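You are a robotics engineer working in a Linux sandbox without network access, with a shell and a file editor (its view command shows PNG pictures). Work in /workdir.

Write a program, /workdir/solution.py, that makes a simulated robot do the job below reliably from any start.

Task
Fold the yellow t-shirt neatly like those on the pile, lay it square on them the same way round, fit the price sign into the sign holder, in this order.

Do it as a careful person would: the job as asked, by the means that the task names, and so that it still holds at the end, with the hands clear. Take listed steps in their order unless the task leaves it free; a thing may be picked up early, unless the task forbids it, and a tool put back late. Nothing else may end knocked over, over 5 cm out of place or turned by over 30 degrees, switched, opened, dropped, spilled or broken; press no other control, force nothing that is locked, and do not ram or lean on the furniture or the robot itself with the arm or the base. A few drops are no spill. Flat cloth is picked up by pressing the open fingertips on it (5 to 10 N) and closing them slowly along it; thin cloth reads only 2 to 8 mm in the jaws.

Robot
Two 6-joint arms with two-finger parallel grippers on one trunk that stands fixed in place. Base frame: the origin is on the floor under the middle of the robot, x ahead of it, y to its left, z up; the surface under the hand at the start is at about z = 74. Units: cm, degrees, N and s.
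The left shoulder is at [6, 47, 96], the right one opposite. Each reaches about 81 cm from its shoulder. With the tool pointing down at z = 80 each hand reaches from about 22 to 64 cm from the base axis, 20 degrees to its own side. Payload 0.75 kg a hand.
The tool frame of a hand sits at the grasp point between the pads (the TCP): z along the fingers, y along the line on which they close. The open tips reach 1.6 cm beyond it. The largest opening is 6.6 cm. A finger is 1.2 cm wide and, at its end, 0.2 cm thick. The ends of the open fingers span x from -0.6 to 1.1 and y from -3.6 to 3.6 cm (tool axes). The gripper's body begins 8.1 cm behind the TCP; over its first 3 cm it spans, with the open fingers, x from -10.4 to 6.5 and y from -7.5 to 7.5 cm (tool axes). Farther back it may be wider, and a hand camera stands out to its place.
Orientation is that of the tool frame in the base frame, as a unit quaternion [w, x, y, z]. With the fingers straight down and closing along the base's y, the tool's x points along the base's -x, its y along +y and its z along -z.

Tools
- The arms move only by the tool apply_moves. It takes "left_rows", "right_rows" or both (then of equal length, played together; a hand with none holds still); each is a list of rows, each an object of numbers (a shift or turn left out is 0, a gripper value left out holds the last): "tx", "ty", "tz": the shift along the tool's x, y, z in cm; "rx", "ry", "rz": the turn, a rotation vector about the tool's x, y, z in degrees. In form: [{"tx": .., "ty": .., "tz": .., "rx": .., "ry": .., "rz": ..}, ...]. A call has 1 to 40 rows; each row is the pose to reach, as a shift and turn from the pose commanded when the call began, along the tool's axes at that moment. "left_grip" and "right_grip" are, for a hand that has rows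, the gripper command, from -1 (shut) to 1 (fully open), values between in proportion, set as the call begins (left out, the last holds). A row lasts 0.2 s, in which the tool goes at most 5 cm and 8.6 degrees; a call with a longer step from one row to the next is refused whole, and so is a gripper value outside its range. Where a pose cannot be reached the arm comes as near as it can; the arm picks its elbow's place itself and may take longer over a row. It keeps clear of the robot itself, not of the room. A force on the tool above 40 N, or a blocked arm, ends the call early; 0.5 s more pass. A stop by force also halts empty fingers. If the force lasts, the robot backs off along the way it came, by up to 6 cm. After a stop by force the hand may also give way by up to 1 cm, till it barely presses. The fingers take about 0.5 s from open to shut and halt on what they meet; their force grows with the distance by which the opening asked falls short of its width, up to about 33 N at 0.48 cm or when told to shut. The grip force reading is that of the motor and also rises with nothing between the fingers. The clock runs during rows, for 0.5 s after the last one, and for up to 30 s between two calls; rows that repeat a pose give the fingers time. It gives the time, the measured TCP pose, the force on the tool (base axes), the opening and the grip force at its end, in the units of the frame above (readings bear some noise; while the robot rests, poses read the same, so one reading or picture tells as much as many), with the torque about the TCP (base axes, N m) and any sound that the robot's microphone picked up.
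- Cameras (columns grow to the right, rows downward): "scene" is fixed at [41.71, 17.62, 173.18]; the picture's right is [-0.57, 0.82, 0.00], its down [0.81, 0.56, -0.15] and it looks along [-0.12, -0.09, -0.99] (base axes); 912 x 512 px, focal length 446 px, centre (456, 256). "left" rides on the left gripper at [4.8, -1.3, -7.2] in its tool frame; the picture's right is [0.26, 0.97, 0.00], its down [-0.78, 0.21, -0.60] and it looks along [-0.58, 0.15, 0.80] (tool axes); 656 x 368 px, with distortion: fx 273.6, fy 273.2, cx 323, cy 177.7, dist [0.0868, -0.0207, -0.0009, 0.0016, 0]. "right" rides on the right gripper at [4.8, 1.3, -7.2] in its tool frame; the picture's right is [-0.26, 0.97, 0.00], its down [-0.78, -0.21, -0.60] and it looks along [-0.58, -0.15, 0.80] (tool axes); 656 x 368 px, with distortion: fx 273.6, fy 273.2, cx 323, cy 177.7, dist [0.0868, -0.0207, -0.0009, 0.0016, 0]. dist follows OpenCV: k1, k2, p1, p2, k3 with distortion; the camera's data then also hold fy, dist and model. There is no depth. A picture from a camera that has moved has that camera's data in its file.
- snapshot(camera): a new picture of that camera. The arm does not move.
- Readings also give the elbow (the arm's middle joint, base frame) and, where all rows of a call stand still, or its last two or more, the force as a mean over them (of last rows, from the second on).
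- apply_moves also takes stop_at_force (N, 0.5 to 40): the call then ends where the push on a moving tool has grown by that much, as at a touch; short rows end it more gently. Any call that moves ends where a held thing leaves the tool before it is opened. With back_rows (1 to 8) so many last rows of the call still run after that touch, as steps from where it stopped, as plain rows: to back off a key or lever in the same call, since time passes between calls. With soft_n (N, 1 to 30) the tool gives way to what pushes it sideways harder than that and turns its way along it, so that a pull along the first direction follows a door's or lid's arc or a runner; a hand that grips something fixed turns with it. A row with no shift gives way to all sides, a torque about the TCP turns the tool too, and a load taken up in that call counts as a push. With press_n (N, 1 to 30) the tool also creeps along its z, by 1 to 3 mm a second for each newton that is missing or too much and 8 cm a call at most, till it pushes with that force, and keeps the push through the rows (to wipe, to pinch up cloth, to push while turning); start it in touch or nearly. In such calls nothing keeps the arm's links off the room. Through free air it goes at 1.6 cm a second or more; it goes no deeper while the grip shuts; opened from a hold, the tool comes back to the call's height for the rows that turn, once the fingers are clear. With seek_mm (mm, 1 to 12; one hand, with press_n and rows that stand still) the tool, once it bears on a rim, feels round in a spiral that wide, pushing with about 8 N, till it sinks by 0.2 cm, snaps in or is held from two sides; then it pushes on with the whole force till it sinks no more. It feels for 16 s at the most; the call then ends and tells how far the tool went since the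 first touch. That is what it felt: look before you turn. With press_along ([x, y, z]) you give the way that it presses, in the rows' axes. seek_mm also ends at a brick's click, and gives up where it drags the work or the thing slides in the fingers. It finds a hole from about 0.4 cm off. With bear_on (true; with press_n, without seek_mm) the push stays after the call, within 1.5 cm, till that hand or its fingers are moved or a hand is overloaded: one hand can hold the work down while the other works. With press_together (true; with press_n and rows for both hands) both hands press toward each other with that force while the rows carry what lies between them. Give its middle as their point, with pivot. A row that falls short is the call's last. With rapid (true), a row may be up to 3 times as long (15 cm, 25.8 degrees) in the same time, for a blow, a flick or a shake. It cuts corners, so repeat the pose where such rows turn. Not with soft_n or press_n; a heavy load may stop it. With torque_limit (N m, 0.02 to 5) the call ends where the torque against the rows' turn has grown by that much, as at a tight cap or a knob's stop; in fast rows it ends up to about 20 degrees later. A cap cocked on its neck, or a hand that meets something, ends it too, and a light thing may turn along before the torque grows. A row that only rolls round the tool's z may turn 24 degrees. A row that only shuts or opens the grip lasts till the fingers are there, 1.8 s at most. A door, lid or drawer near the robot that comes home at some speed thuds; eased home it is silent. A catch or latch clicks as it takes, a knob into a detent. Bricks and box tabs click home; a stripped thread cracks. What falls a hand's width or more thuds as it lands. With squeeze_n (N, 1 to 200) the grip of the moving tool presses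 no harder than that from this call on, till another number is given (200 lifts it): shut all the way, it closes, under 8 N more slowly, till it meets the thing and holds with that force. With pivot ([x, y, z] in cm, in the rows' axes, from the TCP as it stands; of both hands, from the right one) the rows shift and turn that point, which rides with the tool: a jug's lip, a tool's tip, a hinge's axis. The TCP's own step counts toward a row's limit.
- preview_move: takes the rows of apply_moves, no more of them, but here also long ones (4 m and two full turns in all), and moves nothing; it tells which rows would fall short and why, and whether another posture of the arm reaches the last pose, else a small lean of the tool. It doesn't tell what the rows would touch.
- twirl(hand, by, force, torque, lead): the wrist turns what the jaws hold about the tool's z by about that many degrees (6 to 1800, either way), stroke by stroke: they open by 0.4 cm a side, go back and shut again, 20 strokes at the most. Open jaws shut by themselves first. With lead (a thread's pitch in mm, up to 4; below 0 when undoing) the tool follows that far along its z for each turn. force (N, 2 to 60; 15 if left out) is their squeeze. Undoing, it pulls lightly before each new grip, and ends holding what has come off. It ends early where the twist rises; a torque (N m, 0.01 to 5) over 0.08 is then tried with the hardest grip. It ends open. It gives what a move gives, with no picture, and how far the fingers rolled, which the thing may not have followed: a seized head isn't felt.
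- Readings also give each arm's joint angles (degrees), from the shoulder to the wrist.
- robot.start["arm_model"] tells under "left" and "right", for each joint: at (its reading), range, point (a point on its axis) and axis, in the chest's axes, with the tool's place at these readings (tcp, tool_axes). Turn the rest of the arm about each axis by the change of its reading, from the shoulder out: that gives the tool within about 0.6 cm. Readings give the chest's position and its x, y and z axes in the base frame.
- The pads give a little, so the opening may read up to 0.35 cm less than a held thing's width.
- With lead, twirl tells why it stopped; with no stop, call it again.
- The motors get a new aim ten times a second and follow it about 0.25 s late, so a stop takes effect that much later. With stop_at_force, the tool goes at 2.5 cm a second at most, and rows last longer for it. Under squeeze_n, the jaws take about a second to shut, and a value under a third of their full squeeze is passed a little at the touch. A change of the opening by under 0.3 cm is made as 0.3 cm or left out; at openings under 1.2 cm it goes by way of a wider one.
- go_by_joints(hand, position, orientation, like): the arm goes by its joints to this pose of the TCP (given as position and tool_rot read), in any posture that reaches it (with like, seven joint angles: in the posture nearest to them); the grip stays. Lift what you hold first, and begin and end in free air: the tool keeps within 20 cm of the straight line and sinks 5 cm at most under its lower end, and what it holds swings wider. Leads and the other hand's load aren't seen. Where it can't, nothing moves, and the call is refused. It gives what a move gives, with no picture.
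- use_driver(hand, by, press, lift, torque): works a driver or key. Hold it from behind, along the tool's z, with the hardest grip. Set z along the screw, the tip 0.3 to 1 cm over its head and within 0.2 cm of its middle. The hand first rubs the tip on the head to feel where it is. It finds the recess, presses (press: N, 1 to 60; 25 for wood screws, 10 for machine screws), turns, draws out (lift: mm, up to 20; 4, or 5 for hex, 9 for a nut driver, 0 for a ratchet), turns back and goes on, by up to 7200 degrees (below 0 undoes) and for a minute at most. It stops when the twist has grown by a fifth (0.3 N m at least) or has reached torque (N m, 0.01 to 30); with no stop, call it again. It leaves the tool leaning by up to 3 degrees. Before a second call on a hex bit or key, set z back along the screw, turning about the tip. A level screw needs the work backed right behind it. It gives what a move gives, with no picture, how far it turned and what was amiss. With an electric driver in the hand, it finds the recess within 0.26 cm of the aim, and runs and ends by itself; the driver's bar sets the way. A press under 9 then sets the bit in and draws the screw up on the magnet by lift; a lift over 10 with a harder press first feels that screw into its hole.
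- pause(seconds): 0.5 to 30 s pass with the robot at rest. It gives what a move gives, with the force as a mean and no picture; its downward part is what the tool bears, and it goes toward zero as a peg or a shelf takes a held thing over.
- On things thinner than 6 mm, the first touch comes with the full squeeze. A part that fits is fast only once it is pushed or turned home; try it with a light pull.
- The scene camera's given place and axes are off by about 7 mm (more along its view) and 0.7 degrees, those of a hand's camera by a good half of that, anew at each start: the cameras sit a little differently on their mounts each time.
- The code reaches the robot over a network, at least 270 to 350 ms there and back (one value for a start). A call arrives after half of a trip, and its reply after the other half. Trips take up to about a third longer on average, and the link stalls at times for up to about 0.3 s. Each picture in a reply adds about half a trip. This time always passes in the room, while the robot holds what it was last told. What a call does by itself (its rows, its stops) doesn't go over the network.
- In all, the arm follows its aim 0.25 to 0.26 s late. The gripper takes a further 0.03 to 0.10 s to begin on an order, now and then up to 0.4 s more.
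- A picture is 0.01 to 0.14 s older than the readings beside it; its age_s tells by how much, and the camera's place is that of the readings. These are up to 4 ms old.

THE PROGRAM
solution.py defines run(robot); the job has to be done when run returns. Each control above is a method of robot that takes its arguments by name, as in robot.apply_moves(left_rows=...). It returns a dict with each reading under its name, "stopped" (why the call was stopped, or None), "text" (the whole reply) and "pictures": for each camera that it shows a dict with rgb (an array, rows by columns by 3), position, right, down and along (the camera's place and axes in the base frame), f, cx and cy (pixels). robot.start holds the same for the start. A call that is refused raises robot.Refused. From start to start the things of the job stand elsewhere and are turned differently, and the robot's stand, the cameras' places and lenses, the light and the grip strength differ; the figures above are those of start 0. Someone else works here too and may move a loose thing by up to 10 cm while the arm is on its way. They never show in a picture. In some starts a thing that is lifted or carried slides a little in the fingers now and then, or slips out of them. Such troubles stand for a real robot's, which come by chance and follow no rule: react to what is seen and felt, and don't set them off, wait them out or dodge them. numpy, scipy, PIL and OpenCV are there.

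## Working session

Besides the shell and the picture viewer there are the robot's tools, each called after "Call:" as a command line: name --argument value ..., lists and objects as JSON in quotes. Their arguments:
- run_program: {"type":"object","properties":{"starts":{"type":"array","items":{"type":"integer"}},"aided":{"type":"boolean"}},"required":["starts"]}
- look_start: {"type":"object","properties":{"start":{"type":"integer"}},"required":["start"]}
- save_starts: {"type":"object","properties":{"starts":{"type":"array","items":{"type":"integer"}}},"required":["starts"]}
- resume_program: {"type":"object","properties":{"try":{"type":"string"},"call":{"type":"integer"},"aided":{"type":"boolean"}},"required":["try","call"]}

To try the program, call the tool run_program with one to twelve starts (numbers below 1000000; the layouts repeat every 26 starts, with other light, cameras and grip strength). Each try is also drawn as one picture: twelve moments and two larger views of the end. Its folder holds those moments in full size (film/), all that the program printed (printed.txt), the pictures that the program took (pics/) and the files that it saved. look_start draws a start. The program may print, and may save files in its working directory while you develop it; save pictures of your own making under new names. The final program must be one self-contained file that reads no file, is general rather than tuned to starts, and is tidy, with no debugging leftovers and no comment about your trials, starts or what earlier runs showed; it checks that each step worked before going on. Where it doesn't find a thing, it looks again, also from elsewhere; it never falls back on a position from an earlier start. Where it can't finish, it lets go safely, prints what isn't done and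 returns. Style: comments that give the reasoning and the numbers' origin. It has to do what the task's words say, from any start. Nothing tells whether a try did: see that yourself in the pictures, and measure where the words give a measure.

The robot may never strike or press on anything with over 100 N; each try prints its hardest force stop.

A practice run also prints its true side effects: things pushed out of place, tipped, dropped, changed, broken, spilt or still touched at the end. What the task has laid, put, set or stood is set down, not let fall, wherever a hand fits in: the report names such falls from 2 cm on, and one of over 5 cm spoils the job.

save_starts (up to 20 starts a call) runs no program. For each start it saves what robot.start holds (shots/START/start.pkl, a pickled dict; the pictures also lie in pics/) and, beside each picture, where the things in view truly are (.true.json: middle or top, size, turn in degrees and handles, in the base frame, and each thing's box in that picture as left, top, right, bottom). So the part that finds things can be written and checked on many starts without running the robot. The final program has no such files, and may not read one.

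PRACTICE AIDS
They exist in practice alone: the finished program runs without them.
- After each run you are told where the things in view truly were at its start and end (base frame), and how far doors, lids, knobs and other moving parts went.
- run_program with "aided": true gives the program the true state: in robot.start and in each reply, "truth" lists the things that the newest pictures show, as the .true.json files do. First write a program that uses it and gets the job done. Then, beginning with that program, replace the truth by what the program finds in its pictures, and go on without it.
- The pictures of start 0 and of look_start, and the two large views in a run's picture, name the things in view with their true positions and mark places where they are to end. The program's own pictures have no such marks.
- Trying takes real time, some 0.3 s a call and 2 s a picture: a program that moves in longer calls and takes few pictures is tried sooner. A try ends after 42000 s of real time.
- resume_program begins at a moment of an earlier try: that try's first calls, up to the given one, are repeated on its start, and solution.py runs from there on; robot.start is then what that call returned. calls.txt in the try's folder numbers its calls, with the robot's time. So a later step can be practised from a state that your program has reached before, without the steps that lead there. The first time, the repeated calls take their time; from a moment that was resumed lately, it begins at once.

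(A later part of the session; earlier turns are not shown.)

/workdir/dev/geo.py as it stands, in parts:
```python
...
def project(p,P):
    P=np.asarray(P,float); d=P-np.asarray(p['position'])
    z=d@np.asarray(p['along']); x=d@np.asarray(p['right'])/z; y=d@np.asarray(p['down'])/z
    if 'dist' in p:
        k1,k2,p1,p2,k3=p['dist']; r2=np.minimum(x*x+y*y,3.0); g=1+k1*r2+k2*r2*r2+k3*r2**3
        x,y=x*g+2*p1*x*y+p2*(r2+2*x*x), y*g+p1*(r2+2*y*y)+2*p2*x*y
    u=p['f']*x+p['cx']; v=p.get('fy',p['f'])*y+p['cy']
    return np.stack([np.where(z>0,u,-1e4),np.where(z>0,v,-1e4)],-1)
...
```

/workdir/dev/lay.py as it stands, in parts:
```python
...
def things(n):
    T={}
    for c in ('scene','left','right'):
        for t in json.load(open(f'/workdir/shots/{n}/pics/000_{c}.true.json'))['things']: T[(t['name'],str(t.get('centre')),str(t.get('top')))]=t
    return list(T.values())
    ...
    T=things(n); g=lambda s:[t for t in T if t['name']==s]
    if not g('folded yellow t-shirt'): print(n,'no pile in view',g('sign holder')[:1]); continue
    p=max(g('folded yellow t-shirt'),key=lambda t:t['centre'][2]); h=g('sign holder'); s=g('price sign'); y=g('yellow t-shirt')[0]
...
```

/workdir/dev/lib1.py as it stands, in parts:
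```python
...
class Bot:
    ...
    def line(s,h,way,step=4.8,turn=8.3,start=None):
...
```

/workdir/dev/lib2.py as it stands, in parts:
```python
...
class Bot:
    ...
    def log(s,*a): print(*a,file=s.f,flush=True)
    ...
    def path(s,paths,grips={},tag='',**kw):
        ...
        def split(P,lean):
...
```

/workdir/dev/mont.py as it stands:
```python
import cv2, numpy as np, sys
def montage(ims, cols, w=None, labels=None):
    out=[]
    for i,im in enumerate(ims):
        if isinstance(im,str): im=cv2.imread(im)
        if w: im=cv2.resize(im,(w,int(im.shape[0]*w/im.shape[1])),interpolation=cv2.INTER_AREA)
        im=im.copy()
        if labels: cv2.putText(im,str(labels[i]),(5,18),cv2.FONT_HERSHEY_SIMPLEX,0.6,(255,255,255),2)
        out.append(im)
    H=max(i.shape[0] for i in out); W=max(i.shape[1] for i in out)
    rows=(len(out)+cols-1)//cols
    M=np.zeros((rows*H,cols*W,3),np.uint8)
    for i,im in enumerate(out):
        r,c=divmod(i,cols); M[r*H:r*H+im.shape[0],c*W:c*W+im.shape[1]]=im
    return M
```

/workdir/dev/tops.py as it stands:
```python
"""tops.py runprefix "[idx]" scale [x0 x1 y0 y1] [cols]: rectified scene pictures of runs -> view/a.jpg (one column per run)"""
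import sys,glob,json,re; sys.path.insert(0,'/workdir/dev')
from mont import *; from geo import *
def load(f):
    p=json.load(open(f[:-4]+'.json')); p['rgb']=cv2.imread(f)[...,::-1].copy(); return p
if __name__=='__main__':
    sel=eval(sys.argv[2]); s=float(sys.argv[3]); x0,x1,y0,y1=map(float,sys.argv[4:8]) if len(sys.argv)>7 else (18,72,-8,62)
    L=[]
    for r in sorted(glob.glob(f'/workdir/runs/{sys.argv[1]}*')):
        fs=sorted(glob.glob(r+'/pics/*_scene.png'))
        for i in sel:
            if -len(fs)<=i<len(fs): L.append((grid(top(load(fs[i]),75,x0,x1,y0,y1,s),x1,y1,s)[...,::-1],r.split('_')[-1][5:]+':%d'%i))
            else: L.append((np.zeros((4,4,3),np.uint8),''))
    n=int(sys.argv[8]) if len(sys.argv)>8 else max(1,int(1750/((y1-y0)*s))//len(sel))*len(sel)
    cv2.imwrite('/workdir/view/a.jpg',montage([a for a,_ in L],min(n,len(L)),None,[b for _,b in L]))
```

```bash
cd /workdir; for n in 18 17 2 4; do echo == $n; cut -c1-330 runs/020_start$n/log.txt | grep -v "^  File\|^    \|Trace"; done; python3 - <<E
import sys,glob; sys.path.insert(0,'dev')
from mont import *
L=[]
for n in (18,17,2):
    fs=sorted(glob.glob(f'runs/020_start{n}/pics/*_right.png'))[1:]
    print(len(fs)); L+=[fs[i] for i in (0,1,3,4,5,7)]
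cv2.imwrite('view/a.jpg',montage(L,3,600,[f[-22:] for f in L]))
E
```

```text
== 18
[1 home t=4.3 w=3] l [ 25.9  67.9 111.4] e[-0.1 -0.1 -0.6] Fz-2.0 o6.6 g0.0 q[ 0 91  3] | r [ 25.9 -68.  110.9] e[-0.1  0.  -1.1] Fz-2.3 o6.6 g0.0 q[ 1 90  2] 
  SLABS start [] [([50.3, -12.3, 76.5], -67.0, 0), ([43.5, 1.0, 74.6], -90.0, None)]
20 sign [ 50.3 -12.3  76.5] 113.0 (np.float64(5.110142931457844), np.float64(64.82168930822947), np.float64(21.968763641822413))
[3 over t=10.6 w=8] r [ 50.1 -12.2  90.6] e[-0.2  0.1  0.6] Fz-0.8 o4.01 g0.1 q[ 20  79 -85] 
[5 near t=12.3 w=10] r [ 50.4 -12.1  84.1] e[0.1 0.2 1.1] Fz0.9 o4.01 g0.1 q[ 21  70 -89] 
[7 down t=14.4 w=12] r [ 50.3 -12.2  78.4] e[0.1 0.4 1. ] Fz0.9 o4.01 g0.0 q[ 23  64 -92] 
[9 jaws t=17.3 w=15] r [ 50.2 -12.2  78.3] e[0.1 0.3 0.8] Fz4.6 o1.12 g12.1 q[ 23  64 -92] 
[11 carry t=19.8 w=18] r [43.6  3.8 86.6] e[ 0.1 -0.2  0.6] Fz-0.6 o1.12 g15.2 q[ 14  69 -44] 
  SLABS held [([65.9, 6.9, 77.1], -19.0), ([65.7, 7.5, 75.0], -22.0)] [([43.6, 3.8, 84.5], -86.0, 2), ([43.5, 1.0, 74.6], -90.0, None)]
[14 hover t=22.6 w=22] r [43.2  0.8 81.4] e[-0.4 -0.2 -1.8] Fz-1.2 o1.12 g15.4 q[ 15  60 -49] 
  SLABS hover [([65.9, 6.9, 77.1], -19.0), ([65.7, 7.5, 75.0], -22.0)] [([43.1, 0.7, 79.3], -86.0, 0), ([43.5, 1.0, 74.6], -90.0, None)]
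[17 hover t=24.6 w=25] r [43.4  1.  82.1] e[-0.5 -0.2 -1.3] Fz-1.6 o1.12 g15.6 q[ 15  61 -49] 
  SLABS low [([65.9, 6.9, 77.1], -19.0), ([65.7, 7.5, 75.0], -22.0)] [([43.4, 1.0, 80.0], -86.0, 1), ([43.5, 1.0, 74.6], -90.0, None)]
[20 seek t=45.5 w=54] r [44.1  3.2 79.9] e[ 0.3  2.  -3.6] Fz10.8 o1.12 g14.9 q[ 17  56 -49] ['the right tool went since the first touch: [0.09, 0.41, -0.77]']
  SLABS seek [([65.9, 6.9, 77.1], -19.0), ([65.7, 7.5, 75.0], -22.0)] [([44.1, 3.1, 78.5], -86.0, 3), ([43.5, 1.0, 74.6], -90.0, None)]
[23 jaws t=47.7 w=57] r [43.7  2.6 78.9] e[-0.4 -0.6 -1. ] Fz0.3 o3.03 g0.0 q[ 16  55 -49] 
[24  t=48.9 w=58] r [43.6  2.2 83.9] e[-0.5 -1.  -3.9] Fz-0.2 o3.03 g0.0 q[ 13  71 -44] 
[26 home t=54.4 w=63] r [ 26.  -67.6 111.9] e[ 0.1  0.4 -0.1] Fz-2.0 o3.03 g0.0 q[-2 92  5] 
  SLABS done [] [([44.3, 3.0, 78.5], -87.0, 0), ([43.5, 1.0, 74.6], -90.0, None)]
IndexError: list index out of range

== 17
[1 home t=4.1 w=3] l [ 25.9  67.8 111.1] e[-0.1 -0.2 -0.9] Fz-2.7 o6.6 g0.1 q[ 0 90  3] | r [ 26.  -67.9 111.1] e[-0.   0.1 -0.9] Fz-1.3 o6.6 g0.1 q[ 1 90  3] 
  SLABS start [] [([47.5, -8.2, 76.5], -71.0, 0), ([43.5, -4.0, 74.6], -90.0, None)]
5 sign [47.5 -8.2 76.5] 109.0 (np.float64(4.010206975240404), np.float64(68.4031560871636), np.float64(4.969923868220602))
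[3 over t=10.3 w=8] r [47.4 -8.1 90.5] e[-0.   0.1  0.5] Fz-2.3 o4.0 g0.1 q[  5  85 -68] 
[5 near t=12.1 w=9] r [47.7 -7.9 84.1] e[0.2 0.3 1.1] Fz0.7 o4.0 g0.2 q[  5  75 -69] 
[7 down t=14.3 w=11] r [47.5 -8.1 78.4] e[0.2 0.4 0.9] Fz1.6 o4.0 g0.1 q[  5  68 -70] 
[9 jaws t=17.3 w=14] r [47.4 -8.2 77.9] e[0.1 0.4 0.4] Fz2.1 o1.12 g13.7 q[  5  67 -70] 
[11 carry t=19.7 w=17] r [43.7 -1.1 86.3] e[ 0.2 -0.1  0.3] Fz-0.1 o1.12 g13.3 q[  3  82 -41] 
  SLABS held [([65.8, -3.8, 77.1], -5.0), ([65.6, -3.9, 75.0], -8.0)] [([43.5, -1.1, 84.9], -92.0, 2), ([43.5, -4.0, 74.6], -90.0, None)]
[14 hover t=22.6 w=21] r [43.3 -4.2 81.5] e[-0.2 -0.2 -1.7] Fz-0.9 o1.12 g13.6 q[  3  72 -44] 
  SLABS hover [([65.8, -3.8, 77.1], -5.0), ([65.6, -3.9, 75.0], -8.0)] [([43.1, -4.2, 80.1], -92.0, 1), ([43.5, -4.0, 74.6], -90.0, None)]
[17 hover t=24.8 w=24] r [43.4 -4.1 81.8] e[-0.2 -0.3 -1.6] Fz-1.3 o1.12 g14.0 q[  3  72 -44] 
  SLABS low [([65.8, -3.8, 77.1], -5.0), ([65.6, -3.9, 75.0], -8.0)] [([43.2, -4.1, 80.5], -92.0, 1), ([43.5, -4.0, 74.6], -90.0, None)]
[20 seek t=37.2 w=40] r [44.  -3.2 79.1] e[ 0.3  0.6 -4.3] Fz1.4 o1.12 g13.4 q[  4  68 -43] ['the right tool went since the first touch: [-0.01, 0.18, -0.73]', 'stopped in row 10 (right hand): it sank and bears again, or is held from two sides; the commanded pose is now the measured one']
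  SLABS seek [([65.8, -3.8, 77.1], -5.0), ([65.6, -3.9, 75.0], -8.0)] [([43.8, -3.3, 78.4], -93.0, 3), ([43.5, -4.0, 74.6], -90.0, None)]
[23 jaws t=39.6 w=44] r [44.  -3.2 79.1] e[ 0. -0.  0.] Fz0.4 o3.02 g0.1 q[  4  68 -43] 
[24  t=40.8 w=45] r [43.9 -3.5 85.3] e[-0.1 -0.3 -1.8] Fz-1.3 o3.02 g0.0 q[  3  80 -43] 
[26 home t=46.3 w=50] r [ 25.6 -68.1 111.1] e[-0.4 -0.1 -0.9] Fz-1.0 o3.02 g0.0 q[ 1 90  2] 
  SLABS done [] [([43.6, -3.9, 77.7], -91.0, 19), ([43.5, -4.0, 74.6], -90.0, None)]
IndexError: list index out of range

== 2
[1 home t=4.1 w=3] l [ 25.7  68.  111. ] e[-0.3  0.  -1. ] Fz-1.2 o6.6 g0.0 q[ 0 91  2] | r [ 25.9 -67.8 111.2] e[-0.1  0.2 -0.8] Fz-1.9 o6.6 g0.0 q[ 0 91  3] 
  SLABS start [] [([37.7, -30.6, 76.5], -76.0, 0), ([33.5, -19.0, 74.6], -90.0, None)]
0 sign [ 37.7 -30.6  76.5] 104.0 (np.float64(24.130979091227832), np.float64(39.43309407336147), np.float64(0.0))
[3 over t=9.7 w=7] r [ 37.9 -30.5  90.6] e[0.2 0.1 0.7] Fz1.0 o4.0 g0.1 q[  0  60 -77] 
[5 near t=11.5 w=9] r [ 38.  -30.4  83.8] e[0.3 0.2 0.8] Fz1.0 o4.0 g0.2 q[  0  48 -77] 
[7 down t=13.7 w=11] r [ 37.8 -30.5  78.5] e[0.4 0.3 0.7] Fz1.7 o4.0 g0.1 q[  0  38 -77] 
[9 jaws t=17.1 w=14] r [ 37.7 -30.5  78.3] e[0.3 0.3 0.4] Fz6.7 o1.12 g12.6 q[  0  38 -77] 
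[11 carry t=19.6 w=17] r [ 33.6 -16.3  86.3] e[ 0.  -0.3  0.3] Fz0.2 o1.12 g12.7 q[  0  58 -42] 
  SLABS held [([55.6, -19.7, 77.1], 2.0), ([55.5, -19.4, 75.0], -1.0)] [([33.8, -16.4, 84.5], -92.0, 1), ([33.5, -19.0, 74.6], -90.0, None)]
[14 hover t=22.5 w=21] r [ 33.6 -18.7  83.6] e[0.1 0.3 0.4] Fz0.1 o1.12 g13.2 q[  0  51 -44] 
  SLABS hover [([55.6, -19.7, 77.1], 2.0), ([55.5, -19.4, 75.0], -1.0)] [([33.8, -18.9, 81.8], -92.0, 1), ([33.5, -19.0, 74.6], -90.0, None)]
[17 hover t=25.0 w=24] r [ 33.5 -18.9  81.9] e[0.1 0.4 0.6] Fz1.8 o1.12 g12.6 q[  0  48 -44] 
  SLABS low [([55.6, -19.7, 77.1], 2.0), ([55.5, -19.4, 75.0], -1.0)] [([33.7, -19.1, 80.1], -91.0, 1), ([33.5, -19.0, 74.6], -90.0, None)]
[20 seek t=31.7 w=32] r [ 33.5 -18.9  78.7] e[ 0.1  0.4 -2.6] Fz1.1 o1.12 g13.1 q[  0  42 -45] ['the right tool went since the first touch: [-0.09, 0.0, -1.47]', 'stopped in row 10 (right hand): it sank and bears again, or is held from two sides; the commanded pose is now the measured one']
  SLABS seek [([55.6, -19.7, 77.1], 2.0), ([55.5, -19.4, 75.0], -1.0)] [([33.6, -19.1, 77.1], -90.0, 0), ([33.5, -19.0, 74.6], -90.0, None)]
[23 jaws t=34.0 w=36] r [ 33.4 -18.8  78.7] e[-0.1  0.1  0. ] Fz-1.1 o3.04 g0.1 q[  0  42 -45] 
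[24  t=35.5 w=37] r [ 33.2 -19.1  85.7] e[-0.2 -0.2 -1. ] Fz-2.0 o3.04 g0.1 q[  0  57 -45] 
[26 home t=40.8 w=42] r [ 26. -68. 111.] e[-0.  0. -1.] Fz-1.3 o3.04 g0.0 q[ 0 90  3] 
  SLABS done [] [([33.6, -19.1, 77.1], -90.0, 0), ([33.5, -19.0, 74.6], -90.0, None)]
IndexError: list index out of range

== 4
[1 home t=5.1 w=4] l [ 25.9  68.  111.3] e[-0.1  0.  -0.7] Fz0.4 o6.6 g0.2 q[ 0 91  3] | r [ 40.4 -80.  118.2] e[ 14.4 -12.    6.2] Fz-4.0 o6.6 g0.0 q[  1 127   5] ['stops so far: 1', 'stopped in row 19 (right hand): the arm was blocked; the commanded pose is now the measured one']
[2 home t=6.1 w=5] l [ 25.9  68.  111.3] e[-0.1 -0.  -0.7] Fz-0.2 o6.6 g0.0 q[ 0 91  3] | r [ 40.5 -80.  118. ] e[ 14.5 -12.    6. ] Fz-3.8 o6.6 g0.1 q[  1 127   5] ['right hand out of reach, approached as far as the arm can: row 1 (row 1: joint 3, 5 at its end (1 is at the shoulder); short by 3.9 cm and 1.0 degrees)', 'stops so
  SLABS start [] [([39.5, -7.9, 76.5], -74.0, 0), ([38.5, 6.0, 74.6], -90.0, None)]
20 sign [39.5 -7.9 76.5] 106.0 (np.float64(11.854672326306677), np.float64(47.11616376958223), np.float64(24.671243965397306))
[4 over t=8.1 w=7] r [ 40.5 -80.  118. ] e[  1.  -72.1  28. ] Fz-2.1 o4.0 g0.1 q[  1 127   5] ['right hand out of reach, approached as far as the arm can: row 1 (row 1: joint 3, 5 at its end (1 is at the shoulder); short by 4.3 cm and 6.0 degrees)', 'stops so far: 1']
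[5 over t=9.2 w=7] r [ 40.5 -80.  118. ] e[  1.  -72.1  28. ] Fz-1.4 o4.0 g0.1 q[  1 127   5] ['right hand out of reach, approached as far as the arm can: row 1 (row 1: joint 3, 5 at its end (1 is at the shoulder); short by 4.1 cm and 8.0 degrees)', 'stops so far: 1']
[7 near t=10.7 w=9] r [ 40.5 -80.  118. ] e[  1.  -72.1  35. ] Fz-2.2 o4.0 g0.1 q[  1 127   5] ['right hand out of reach, approached as far as the arm can: row 1 (row 1: joint 3, 5 at its end (1 is at the shoulder); short by 4.3 cm and 8.0 degrees)', 'stops so far: 1']
[8 near t=11.7 w=10] r [ 40.5 -80.  118. ] e[  1.  -72.1  35. ] Fz-2.0 o4.0 g0.1 q[  1 127   5] ['right hand out of reach, approached as far as the arm can: row 1 (row 1: joint 3, 5 at its end (1 is at the shoulder); short by 4.2 cm and 8.0 degrees)', 'stops so far: 1']
[10 down t=13.1 w=12] r [ 40.5 -80.  118. ] e[  0.7 -52.4  28.7] Fz-1.5 o4.0 g0.1 q[  1 127   5] ['right hand out of reach, approached as far as the arm can: row 1 (row 1: joint 3, 5 at its end (1 is at the shoulder); short by 1.6 cm and 3.0 degrees)', 'stops so far: 1']
[11 down t=14.2 w=12] r [ 40.5 -80.  118. ] e[  0.7 -52.4  28.7] Fz-2.3 o4.0 g0.0 q[  1 127   5] ['right hand out of reach, approached as far as the arm can: row 1 (row 1: joint 3, 5 at its end (1 is at the shoulder); short by 1.5 cm and 3.0 degrees)', 'stops so far: 1']
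[13 jaws t=17.1 w=15] r [ 40.5 -80.  118. ] e[0. 0. 0.] Fz-0.9 o0.0 g0.1 q[  1 127   5] ['stops so far: 1']
[15 carry t=18.5 w=17] r [ 40.5 -80.  118. ] e[  2. -89.  32.] Fz-1.6 o0.0 g0.0 q[  1 127   5] ['right hand out of reach, approached as far as the arm can: row 1 (row 1: joint 3, 5 at its end (1 is at the shoulder); short by 4.1 cm and 8.0 degrees)', 'stops so far: 1']
[16 carry t=19.6 w=17] r [ 40.5 -80.  118. ] e[  2. -89.  32.] Fz0.0 o0.0 g0.1 q[  1 127   5] ['right hand out of reach, approached as far as the arm can: row 1 (row 1: joint 3, 5 at its end (1 is at the shoulder); short by 4.6 cm and 7.0 degrees)', 'stops so far: 1']
  SLABS held [] [([39.5, -7.9, 76.5], -74.0, 0), ([38.5, 6.0, 74.6], -90.0, None)]
[19 hover t=21.5 w=20] r [ 40.5 -80.  118. ] e[  1.3 -55.5  22.5] Fz-1.5 o0.0 g0.2 q[  1 127   5] ['right hand out of reach, approached as far as the arm can: row 1 (row 1: joint 3, 5 at its end (1 is at the shoulder); short by 1.6 cm and 2.0 degrees)', 'stops so far: 1']
[20 hover t=22.5 w=21] r [ 40.6 -80.  118. ] e[  1.3 -55.4  22.5] Fz-1.2 o0.0 g0.1 q[  1 127   5] ['right hand out of reach, approached as far as the arm can: row 1 (row 1: joint 3, 5 at its end (1 is at the shoulder); short by 1.5 cm and 2.0 degrees)', 'stops so far: 1']
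  SLABS hover [] [([39.5, -7.9, 76.5], -74.0, 0), ([38.5, 6.0, 74.6], -90.0, None)]
[23 hover t=24.5 w=23] r [ 40.6 -80.  118. ] e[  0.7 -29.4  12.4] Fz-1.2 o0.0 g0.1 q[  1 127   5] ['right hand out of reach, approached as far as the arm can: row 1 (row 1: joint 3, 5 at its end (1 is at the shoulder); short by 0.8 cm and 1.0 degrees)', 'stops so far: 1']
[24 hover t=25.6 w=24] r [ 40.6 -80.  118. ] e[  0.7 -29.4  12.4] Fz-0.1 o0.0 g0.1 q[  1 127   5] ['right hand out of reach, approached as far as the arm can: row 1 (row 1: joint 3, 5 at its end (1 is at the shoulder); short by 0.8 cm and 1.0 degrees)', 'stops so far: 1']
  SLABS low [] [([39.5, -7.9, 76.5], -74.0, 0), ([38.5, 6.0, 74.6], -90.0, None)]
[27 seek t=39.4 w=36] r [ 40.6 -79.9 118.1] e[0. 0. 0.] Fz-1.0 o0.0 g0.2 q[  1 127   5] ['right hand out of reach, approached as far as the arm can: row 1, 2, 3, 4, 5, 6, 7, 8, 9, 10 (row 1: joint 3, 5 at its end (1 is at the shoulder); short by 0.0 cm and 0.0 degrees)', 'stops so far: 1']
  SLABS seek [] [([39.5, -7.9, 76.5], -74.0, 0), ([38.5, 6.0, 74.6], -90.0, None)]
[30 jaws t=41.5 w=39] r [ 40.6 -79.9 118.1] e[0. 0. 0.] Fz-0.1 o3.0 g0.0 q[  1 127   5] ['stops so far: 1']
   REACH  right -11.3
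[31  t=42.5 w=40] r [ 40.6 -79.9 118.1] e[ 0.  0. -8.] Fz-0.9 o3.0 g0.2 q[  1 127   5] ['right hand out of reach, approached as far as the arm can: row 1 (row 1: joint 3, 5 at its end (1 is at the shoulder); short by 0.2 cm and 4.0 degrees)', 'stops so far: 1']
   REACH  right -11.3
[32  t=43.5 w=41] r [ 40.6 -79.9 118.1] e[ 0.  0. -8.] Fz0.0 o3.0 g0.0 q[  1 127   5] ['right hand out of reach, approached as far as the arm can: row 1 (row 1: joint 3, 5 at its end (1 is at the shoulder); short by 0.2 cm and 4.0 degrees)', 'stops so far: 1']
[34 home t=45.0 w=43] r [ 40.6 -79.9 118.1] e[ 14.6 -11.9   6.1] Fz-0.1 o3.0 g0.0 q[  1 127   5] ['right hand out of reach, approached as far as the arm can: row 1 (row 1: joint 3, 5 at its end (1 is at the shoulder); short by 0.0 cm and 4.0 degrees)', 'stops so far: 1']
[35 home t=46.1 w=43] r [ 40.6 -79.9 118.1] e[ 14.6 -11.9   6.1] Fz-0.2 o3.0 g0.0 q[  1 127   5] ['right hand out of reach, approached as far as the arm can: row 1 (row 1: joint 3, 5 at its end (1 is at the shoulder); short by 3.9 cm and 1.0 degrees)', 'stops so far: 1']
  SLABS done [] [([39.5, -7.9, 76.5], -74.0, 0), ([38.5, 6.0, 74.6], -90.0, None)]
IndexError: list index out of range

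9
9
9
```

View /workdir/view/a.jpg

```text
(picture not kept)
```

```bash
cd /workdir; python3 - <<E
import sys,glob; sys.path.insert(0,'dev')
from mont import *
L=sorted(glob.glob('runs/020_start4/film/*'))[:3]+[sorted(glob.glob(f'runs/020_start{n}/pics/*_scene.png'))[1] for n in (4,2,17)]
cv2.imwrite('view/a.jpg',montage(L,3,600,[f[-22:] for f in L]))
import pickle
for n in range(46):
    s=pickle.load(open(f'shots/{n}/start.pkl','rb'))
    if n<26 and n%3==1: print(n,s['right_position'],s['right_joint angles'],s['left_position'])
print([ (j['range']) for j in s['arm_model']['right']['joints']] if 'joints' in s['arm_model']['right'] else s['arm_model']['right'])
E
```

```text
1 [35.14, -3.83, 97.47] [56.0, 35.9, 0.0, 52.8, 0.0, 92.2, 55.8] [44.69, 31.31, 101.87]
4 [35.36, 1.18, 96.72] [58.7, 58.6, 0.0, 11.6, -0.1, 111.3, 58.5] [30.85, 35.47, 102.38]
7 [32.18, -14.76, 101.81] [50.9, 11.6, 0.0, 83.0, 0.0, 86.1, 50.8] [37.7, 18.07, 100.01]
10 [28.08, -7.24, 105.22] [60.9, 20.1, 0.0, 64.0, 0.1, 96.7, 60.9] [34.09, 24.27, 110.56]
13 [34.01, -9.69, 97.63] [53.1, 22.9, 0.0, 74.2, 0.1, 83.7, 53.1] [35.56, 22.05, 100.85]
16 [35.3, -2.79, 101.87] [56.5, 41.3, 0.0, 34.9, 0.0, 104.9, 56.3] [34.75, 29.11, 104.86]
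19 [27.23, -9.94, 107.66] [60.2, 14.4, 0.0, 67.8, 0.1, 98.5, 60.1] [32.87, 13.16, 104.86]
22 [34.21, -9.06, 97.63] [53.4, 24.1, 0.0, 72.3, -0.1, 84.3, 53.4] [45.4, 33.44, 101.89]
25 [28.05, -7.33, 106.61] [60.9, 20.2, 0.0, 61.3, 0.1, 99.2, 60.7] [37.53, 26.5, 102.53]
{'at': [53.47, 24.07, 0.0, 72.37, -0.04, 84.26, 53.4], 'range': [[-175.0, 175.0], [-104.0, 70.0], [0.0, 0.0], [2.0, 178.0], [-175.0, 175.0], [-105.0, 126.0], [-175.0, 175.0]], 'point': [[6.0, -47.0, -4.81], [6.0, -47.0, 0.0], [6.0, -47.0, 0.0], [16.52, -32.8, 24.96], [28.35, -16.83, 22.72], [34.27, -8.85, 21.6], [34.2, -8.96, 11.13]], 'axis': [[0.0, 0.0, 1.0], [-0.8035, 0.5953, 0.0], [0.0, 0.0, 0.0], [-0.8035, 0.5953, 0.0], [0.5916, 0.7984, -0.1121], [-0.8035, 0.5952, -0.0007], [-0.0067, -0.0102, -0.9999]], 'slides': [False, False, False, False, False, False, False], 'tcp': [34.14, -9.05, 1.63], 'tool_axes': [[-1.0, -0.0004, 0.0059], [-0.0005, 0.9999, -0.0102], [-0.0059, -0.0102, -0.9999]]}
```

View /workdir/view/a.jpg

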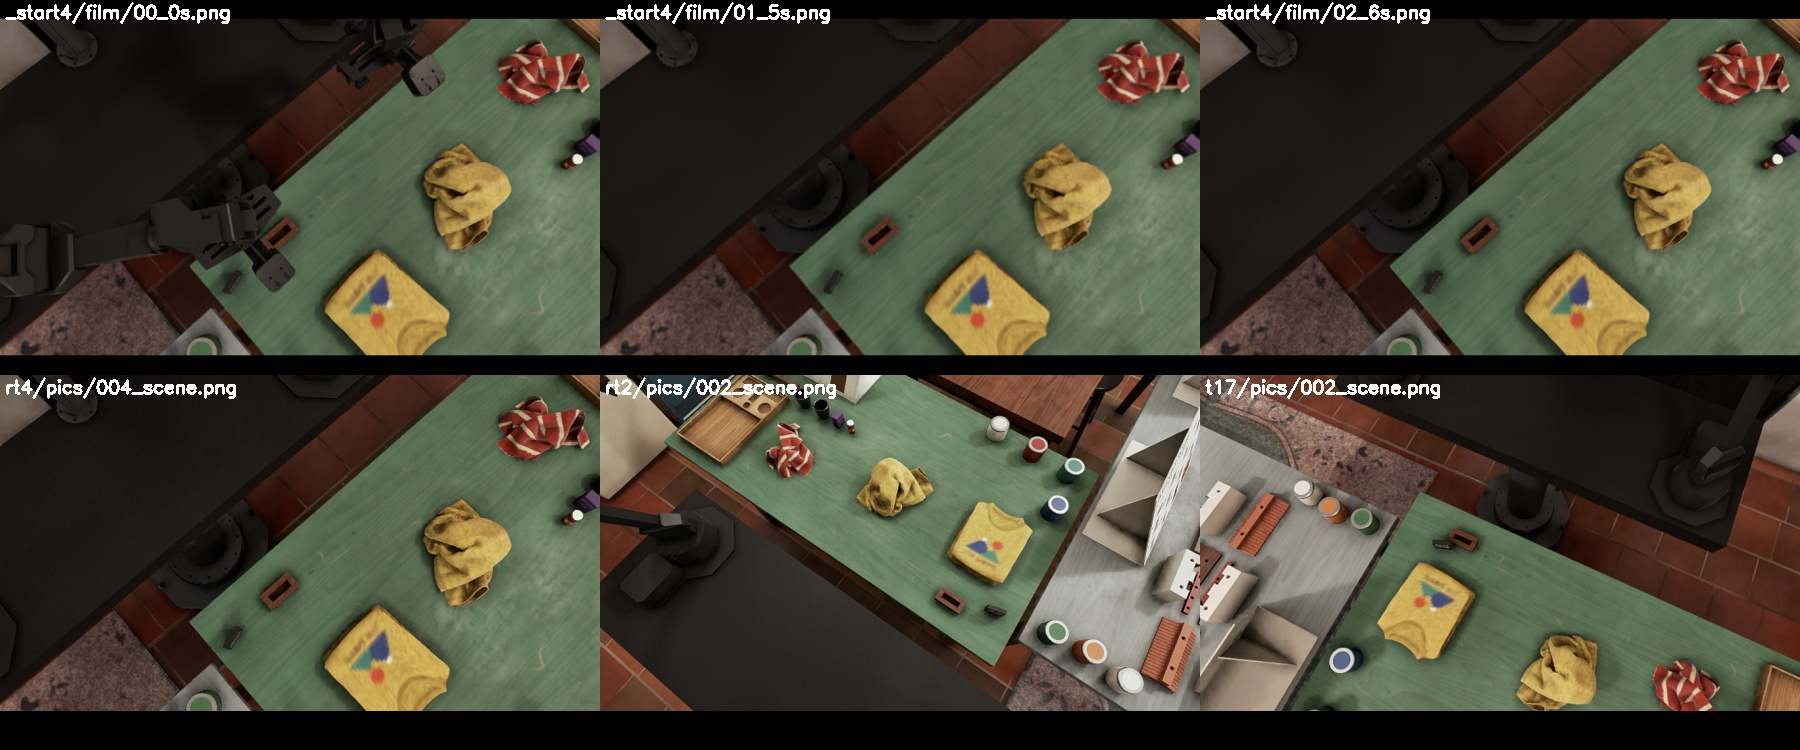

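```bash
cd /workdir
cat > dev/heaps.py <<'E'
import sys,re; sys.path.insert(0,'/workdir/dev')
from tops import *
L=[]
for r in sorted(glob.glob('/workdir/runs/01[1346]_*')):
    S=[eval(l.split('SHIRT')[1].split('neck')[0]) for l in open(r+'/log.txt') if 'SHIRT' in l]
    fs=sorted(glob.glob(r+'/pics/*_scene.png'))
    if len(S)<2 or len(fs)<2: continue
    for k in ([0,1] if len(L)<6 else [1]):
        o=np.array(S[k]); c=(o[2]+o[3])/2; s=6; x1=c[0]+20; y1=c[1]+18
        im=top(load(fs[k]),74.5,x1-32,x1,y1-36,y1,s)[...,::-1].copy()
        for i,p in enumerate(o): cv2.circle(im,(int((y1-p[1])*s),int((x1-p[0])*s)),3,[(255,0,0),(255,0,0),(0,0,255),(255,0,255)][i],-1)
        L.append((im,r[-11:].replace('start','')+':%d'%k))
cv2.imwrite('/workdir/view/a.jpg',montage([a for a,_ in L[:32]],8,None,[b for _,b in L]))
E
python3 dev/heaps.py
```

```text
(no output)
```

View /workdir/view/a.jpg

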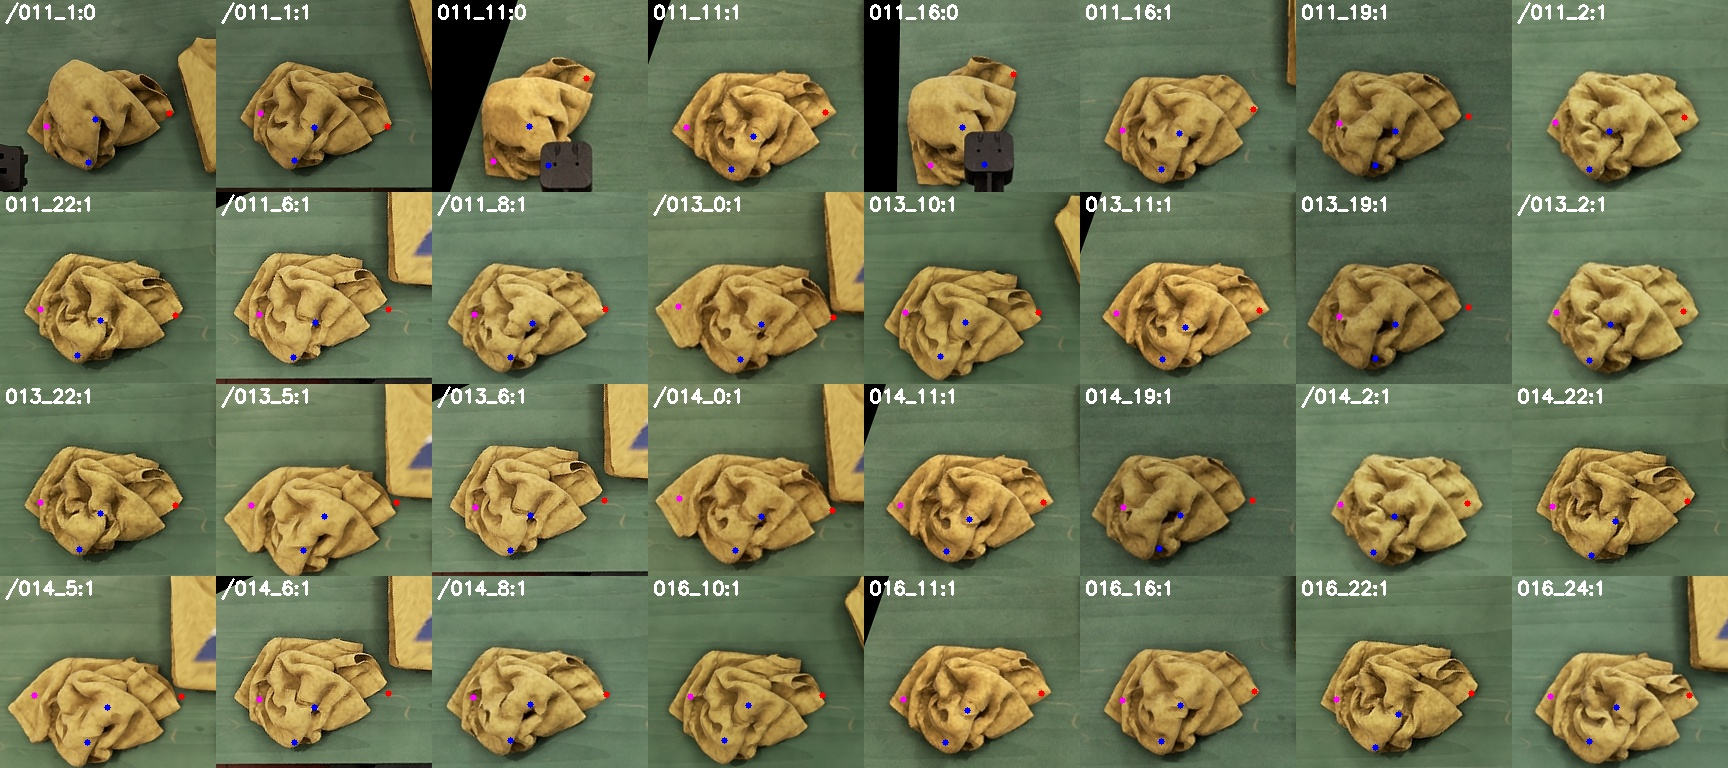

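```bash
cd /workdir; cat > dev/colors.py <<'E'
import sys; sys.path.insert(0,'/workdir/dev')
from tops import *
from lay import things
rows=[]
im_=np.zeros((600,1500,3),np.uint8)
for n in range(46):
  for cam in ('scene','right'):
    p=load(f'/workdir/shots/{n}/pics/000_{cam}.png'); rgb=cv2.GaussianBlur(p['rgb'],(0,0),.7).astype(np.float32)+4
    L=np.log(rgb); a=L[...,0]-L[...,1]; b=L[...,2]-L[...,1]; v=L[...,1]
    g=(a<-.1)&(b<-.05)&(rgb[...,1]>50); a0,b0,v0=[np.median(x[g]) for x in (a,b,v)]
    rows.append((a0,b0,np.exp(v0),g.mean(),cam=='scene'))
    if cam=='scene':
        T=things(n); H=[t for t in T if t['name']=='sign holder'][0]['top']
        X,Y=np.meshgrid(np.arange(H[0]-6,H[0]+40,.3),np.arange(H[1]-16,H[1]+50,.3)); uv=project(p,np.stack([X,Y,X*0+75],-1)).reshape(-1,2).round().astype(int)
        uv=uv[(uv[:,0]>=0)&(uv[:,1]>=0)&(uv[:,0]<912)&(uv[:,1]<512)]; i,j=uv[:,1],uv[:,0]
        c=p['rgb'][i,j][:,::-1]
        im_[np.clip(300-(b[i,j]-b0)*250,0,599).astype(int),np.clip(250+(a[i,j]-a0)*350,0,749).astype(int)]=np.clip(c*1.3,0,255)
        im_[np.clip(150-(v[i,j]-v0)*200,0,599).astype(int),np.clip(1000+(a[i,j]-a0)*350,750,1499).astype(int)]=np.clip(c*1.3+20,0,255)
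for k in (0,750):
    for t in np.arange(-.6,1.41,.2): cv2.putText(im_,'%.1f'%t,(int(k+250+t*350)-10,595),0,.4,(255,255,255)); cv2.line(im_,(int(k+250+t*350),570),(int(k+250+t*350),580),(255,255,255))
for t in np.arange(-1,1.01,.2): cv2.putText(im_,'%.1f'%t,(0,int(300-t*250)),0,.4,(255,255,255))
for t in np.arange(-2,.8,.25): cv2.putText(im_,'%.2f'%t,(760,int(150-t*200)),0,.4,(255,255,255))
cv2.imwrite('/workdir/view/a.jpg',im_)
R=np.array(rows)
for s in (1,0): print(np.round(np.percentile(R[R[:,4]==s],[0,10,50,90,100],axis=0),2)[:,:4])
E
python3 dev/colors.py
```

```text
[[-3.200e-01 -3.300e-01  9.800e+01  1.500e-01]
 [-2.400e-01 -3.000e-01  1.060e+02  1.800e-01]
 [-1.900e-01 -2.500e-01  1.185e+02  2.500e-01]
 [-1.500e-01 -2.100e-01  1.355e+02  3.400e-01]
 [-1.400e-01 -1.700e-01  1.540e+02  3.900e-01]]
[[-2.700e-01 -3.500e-01  7.600e+01  0.000e+00]
 [-2.200e-01 -2.800e-01  1.025e+02  2.000e-01]
 [-1.800e-01 -2.400e-01  1.170e+02  2.700e-01]
 [-1.400e-01 -1.800e-01  1.350e+02  3.200e-01]
 [-1.200e-01 -1.600e-01  1.550e+02  3.500e-01]]
```

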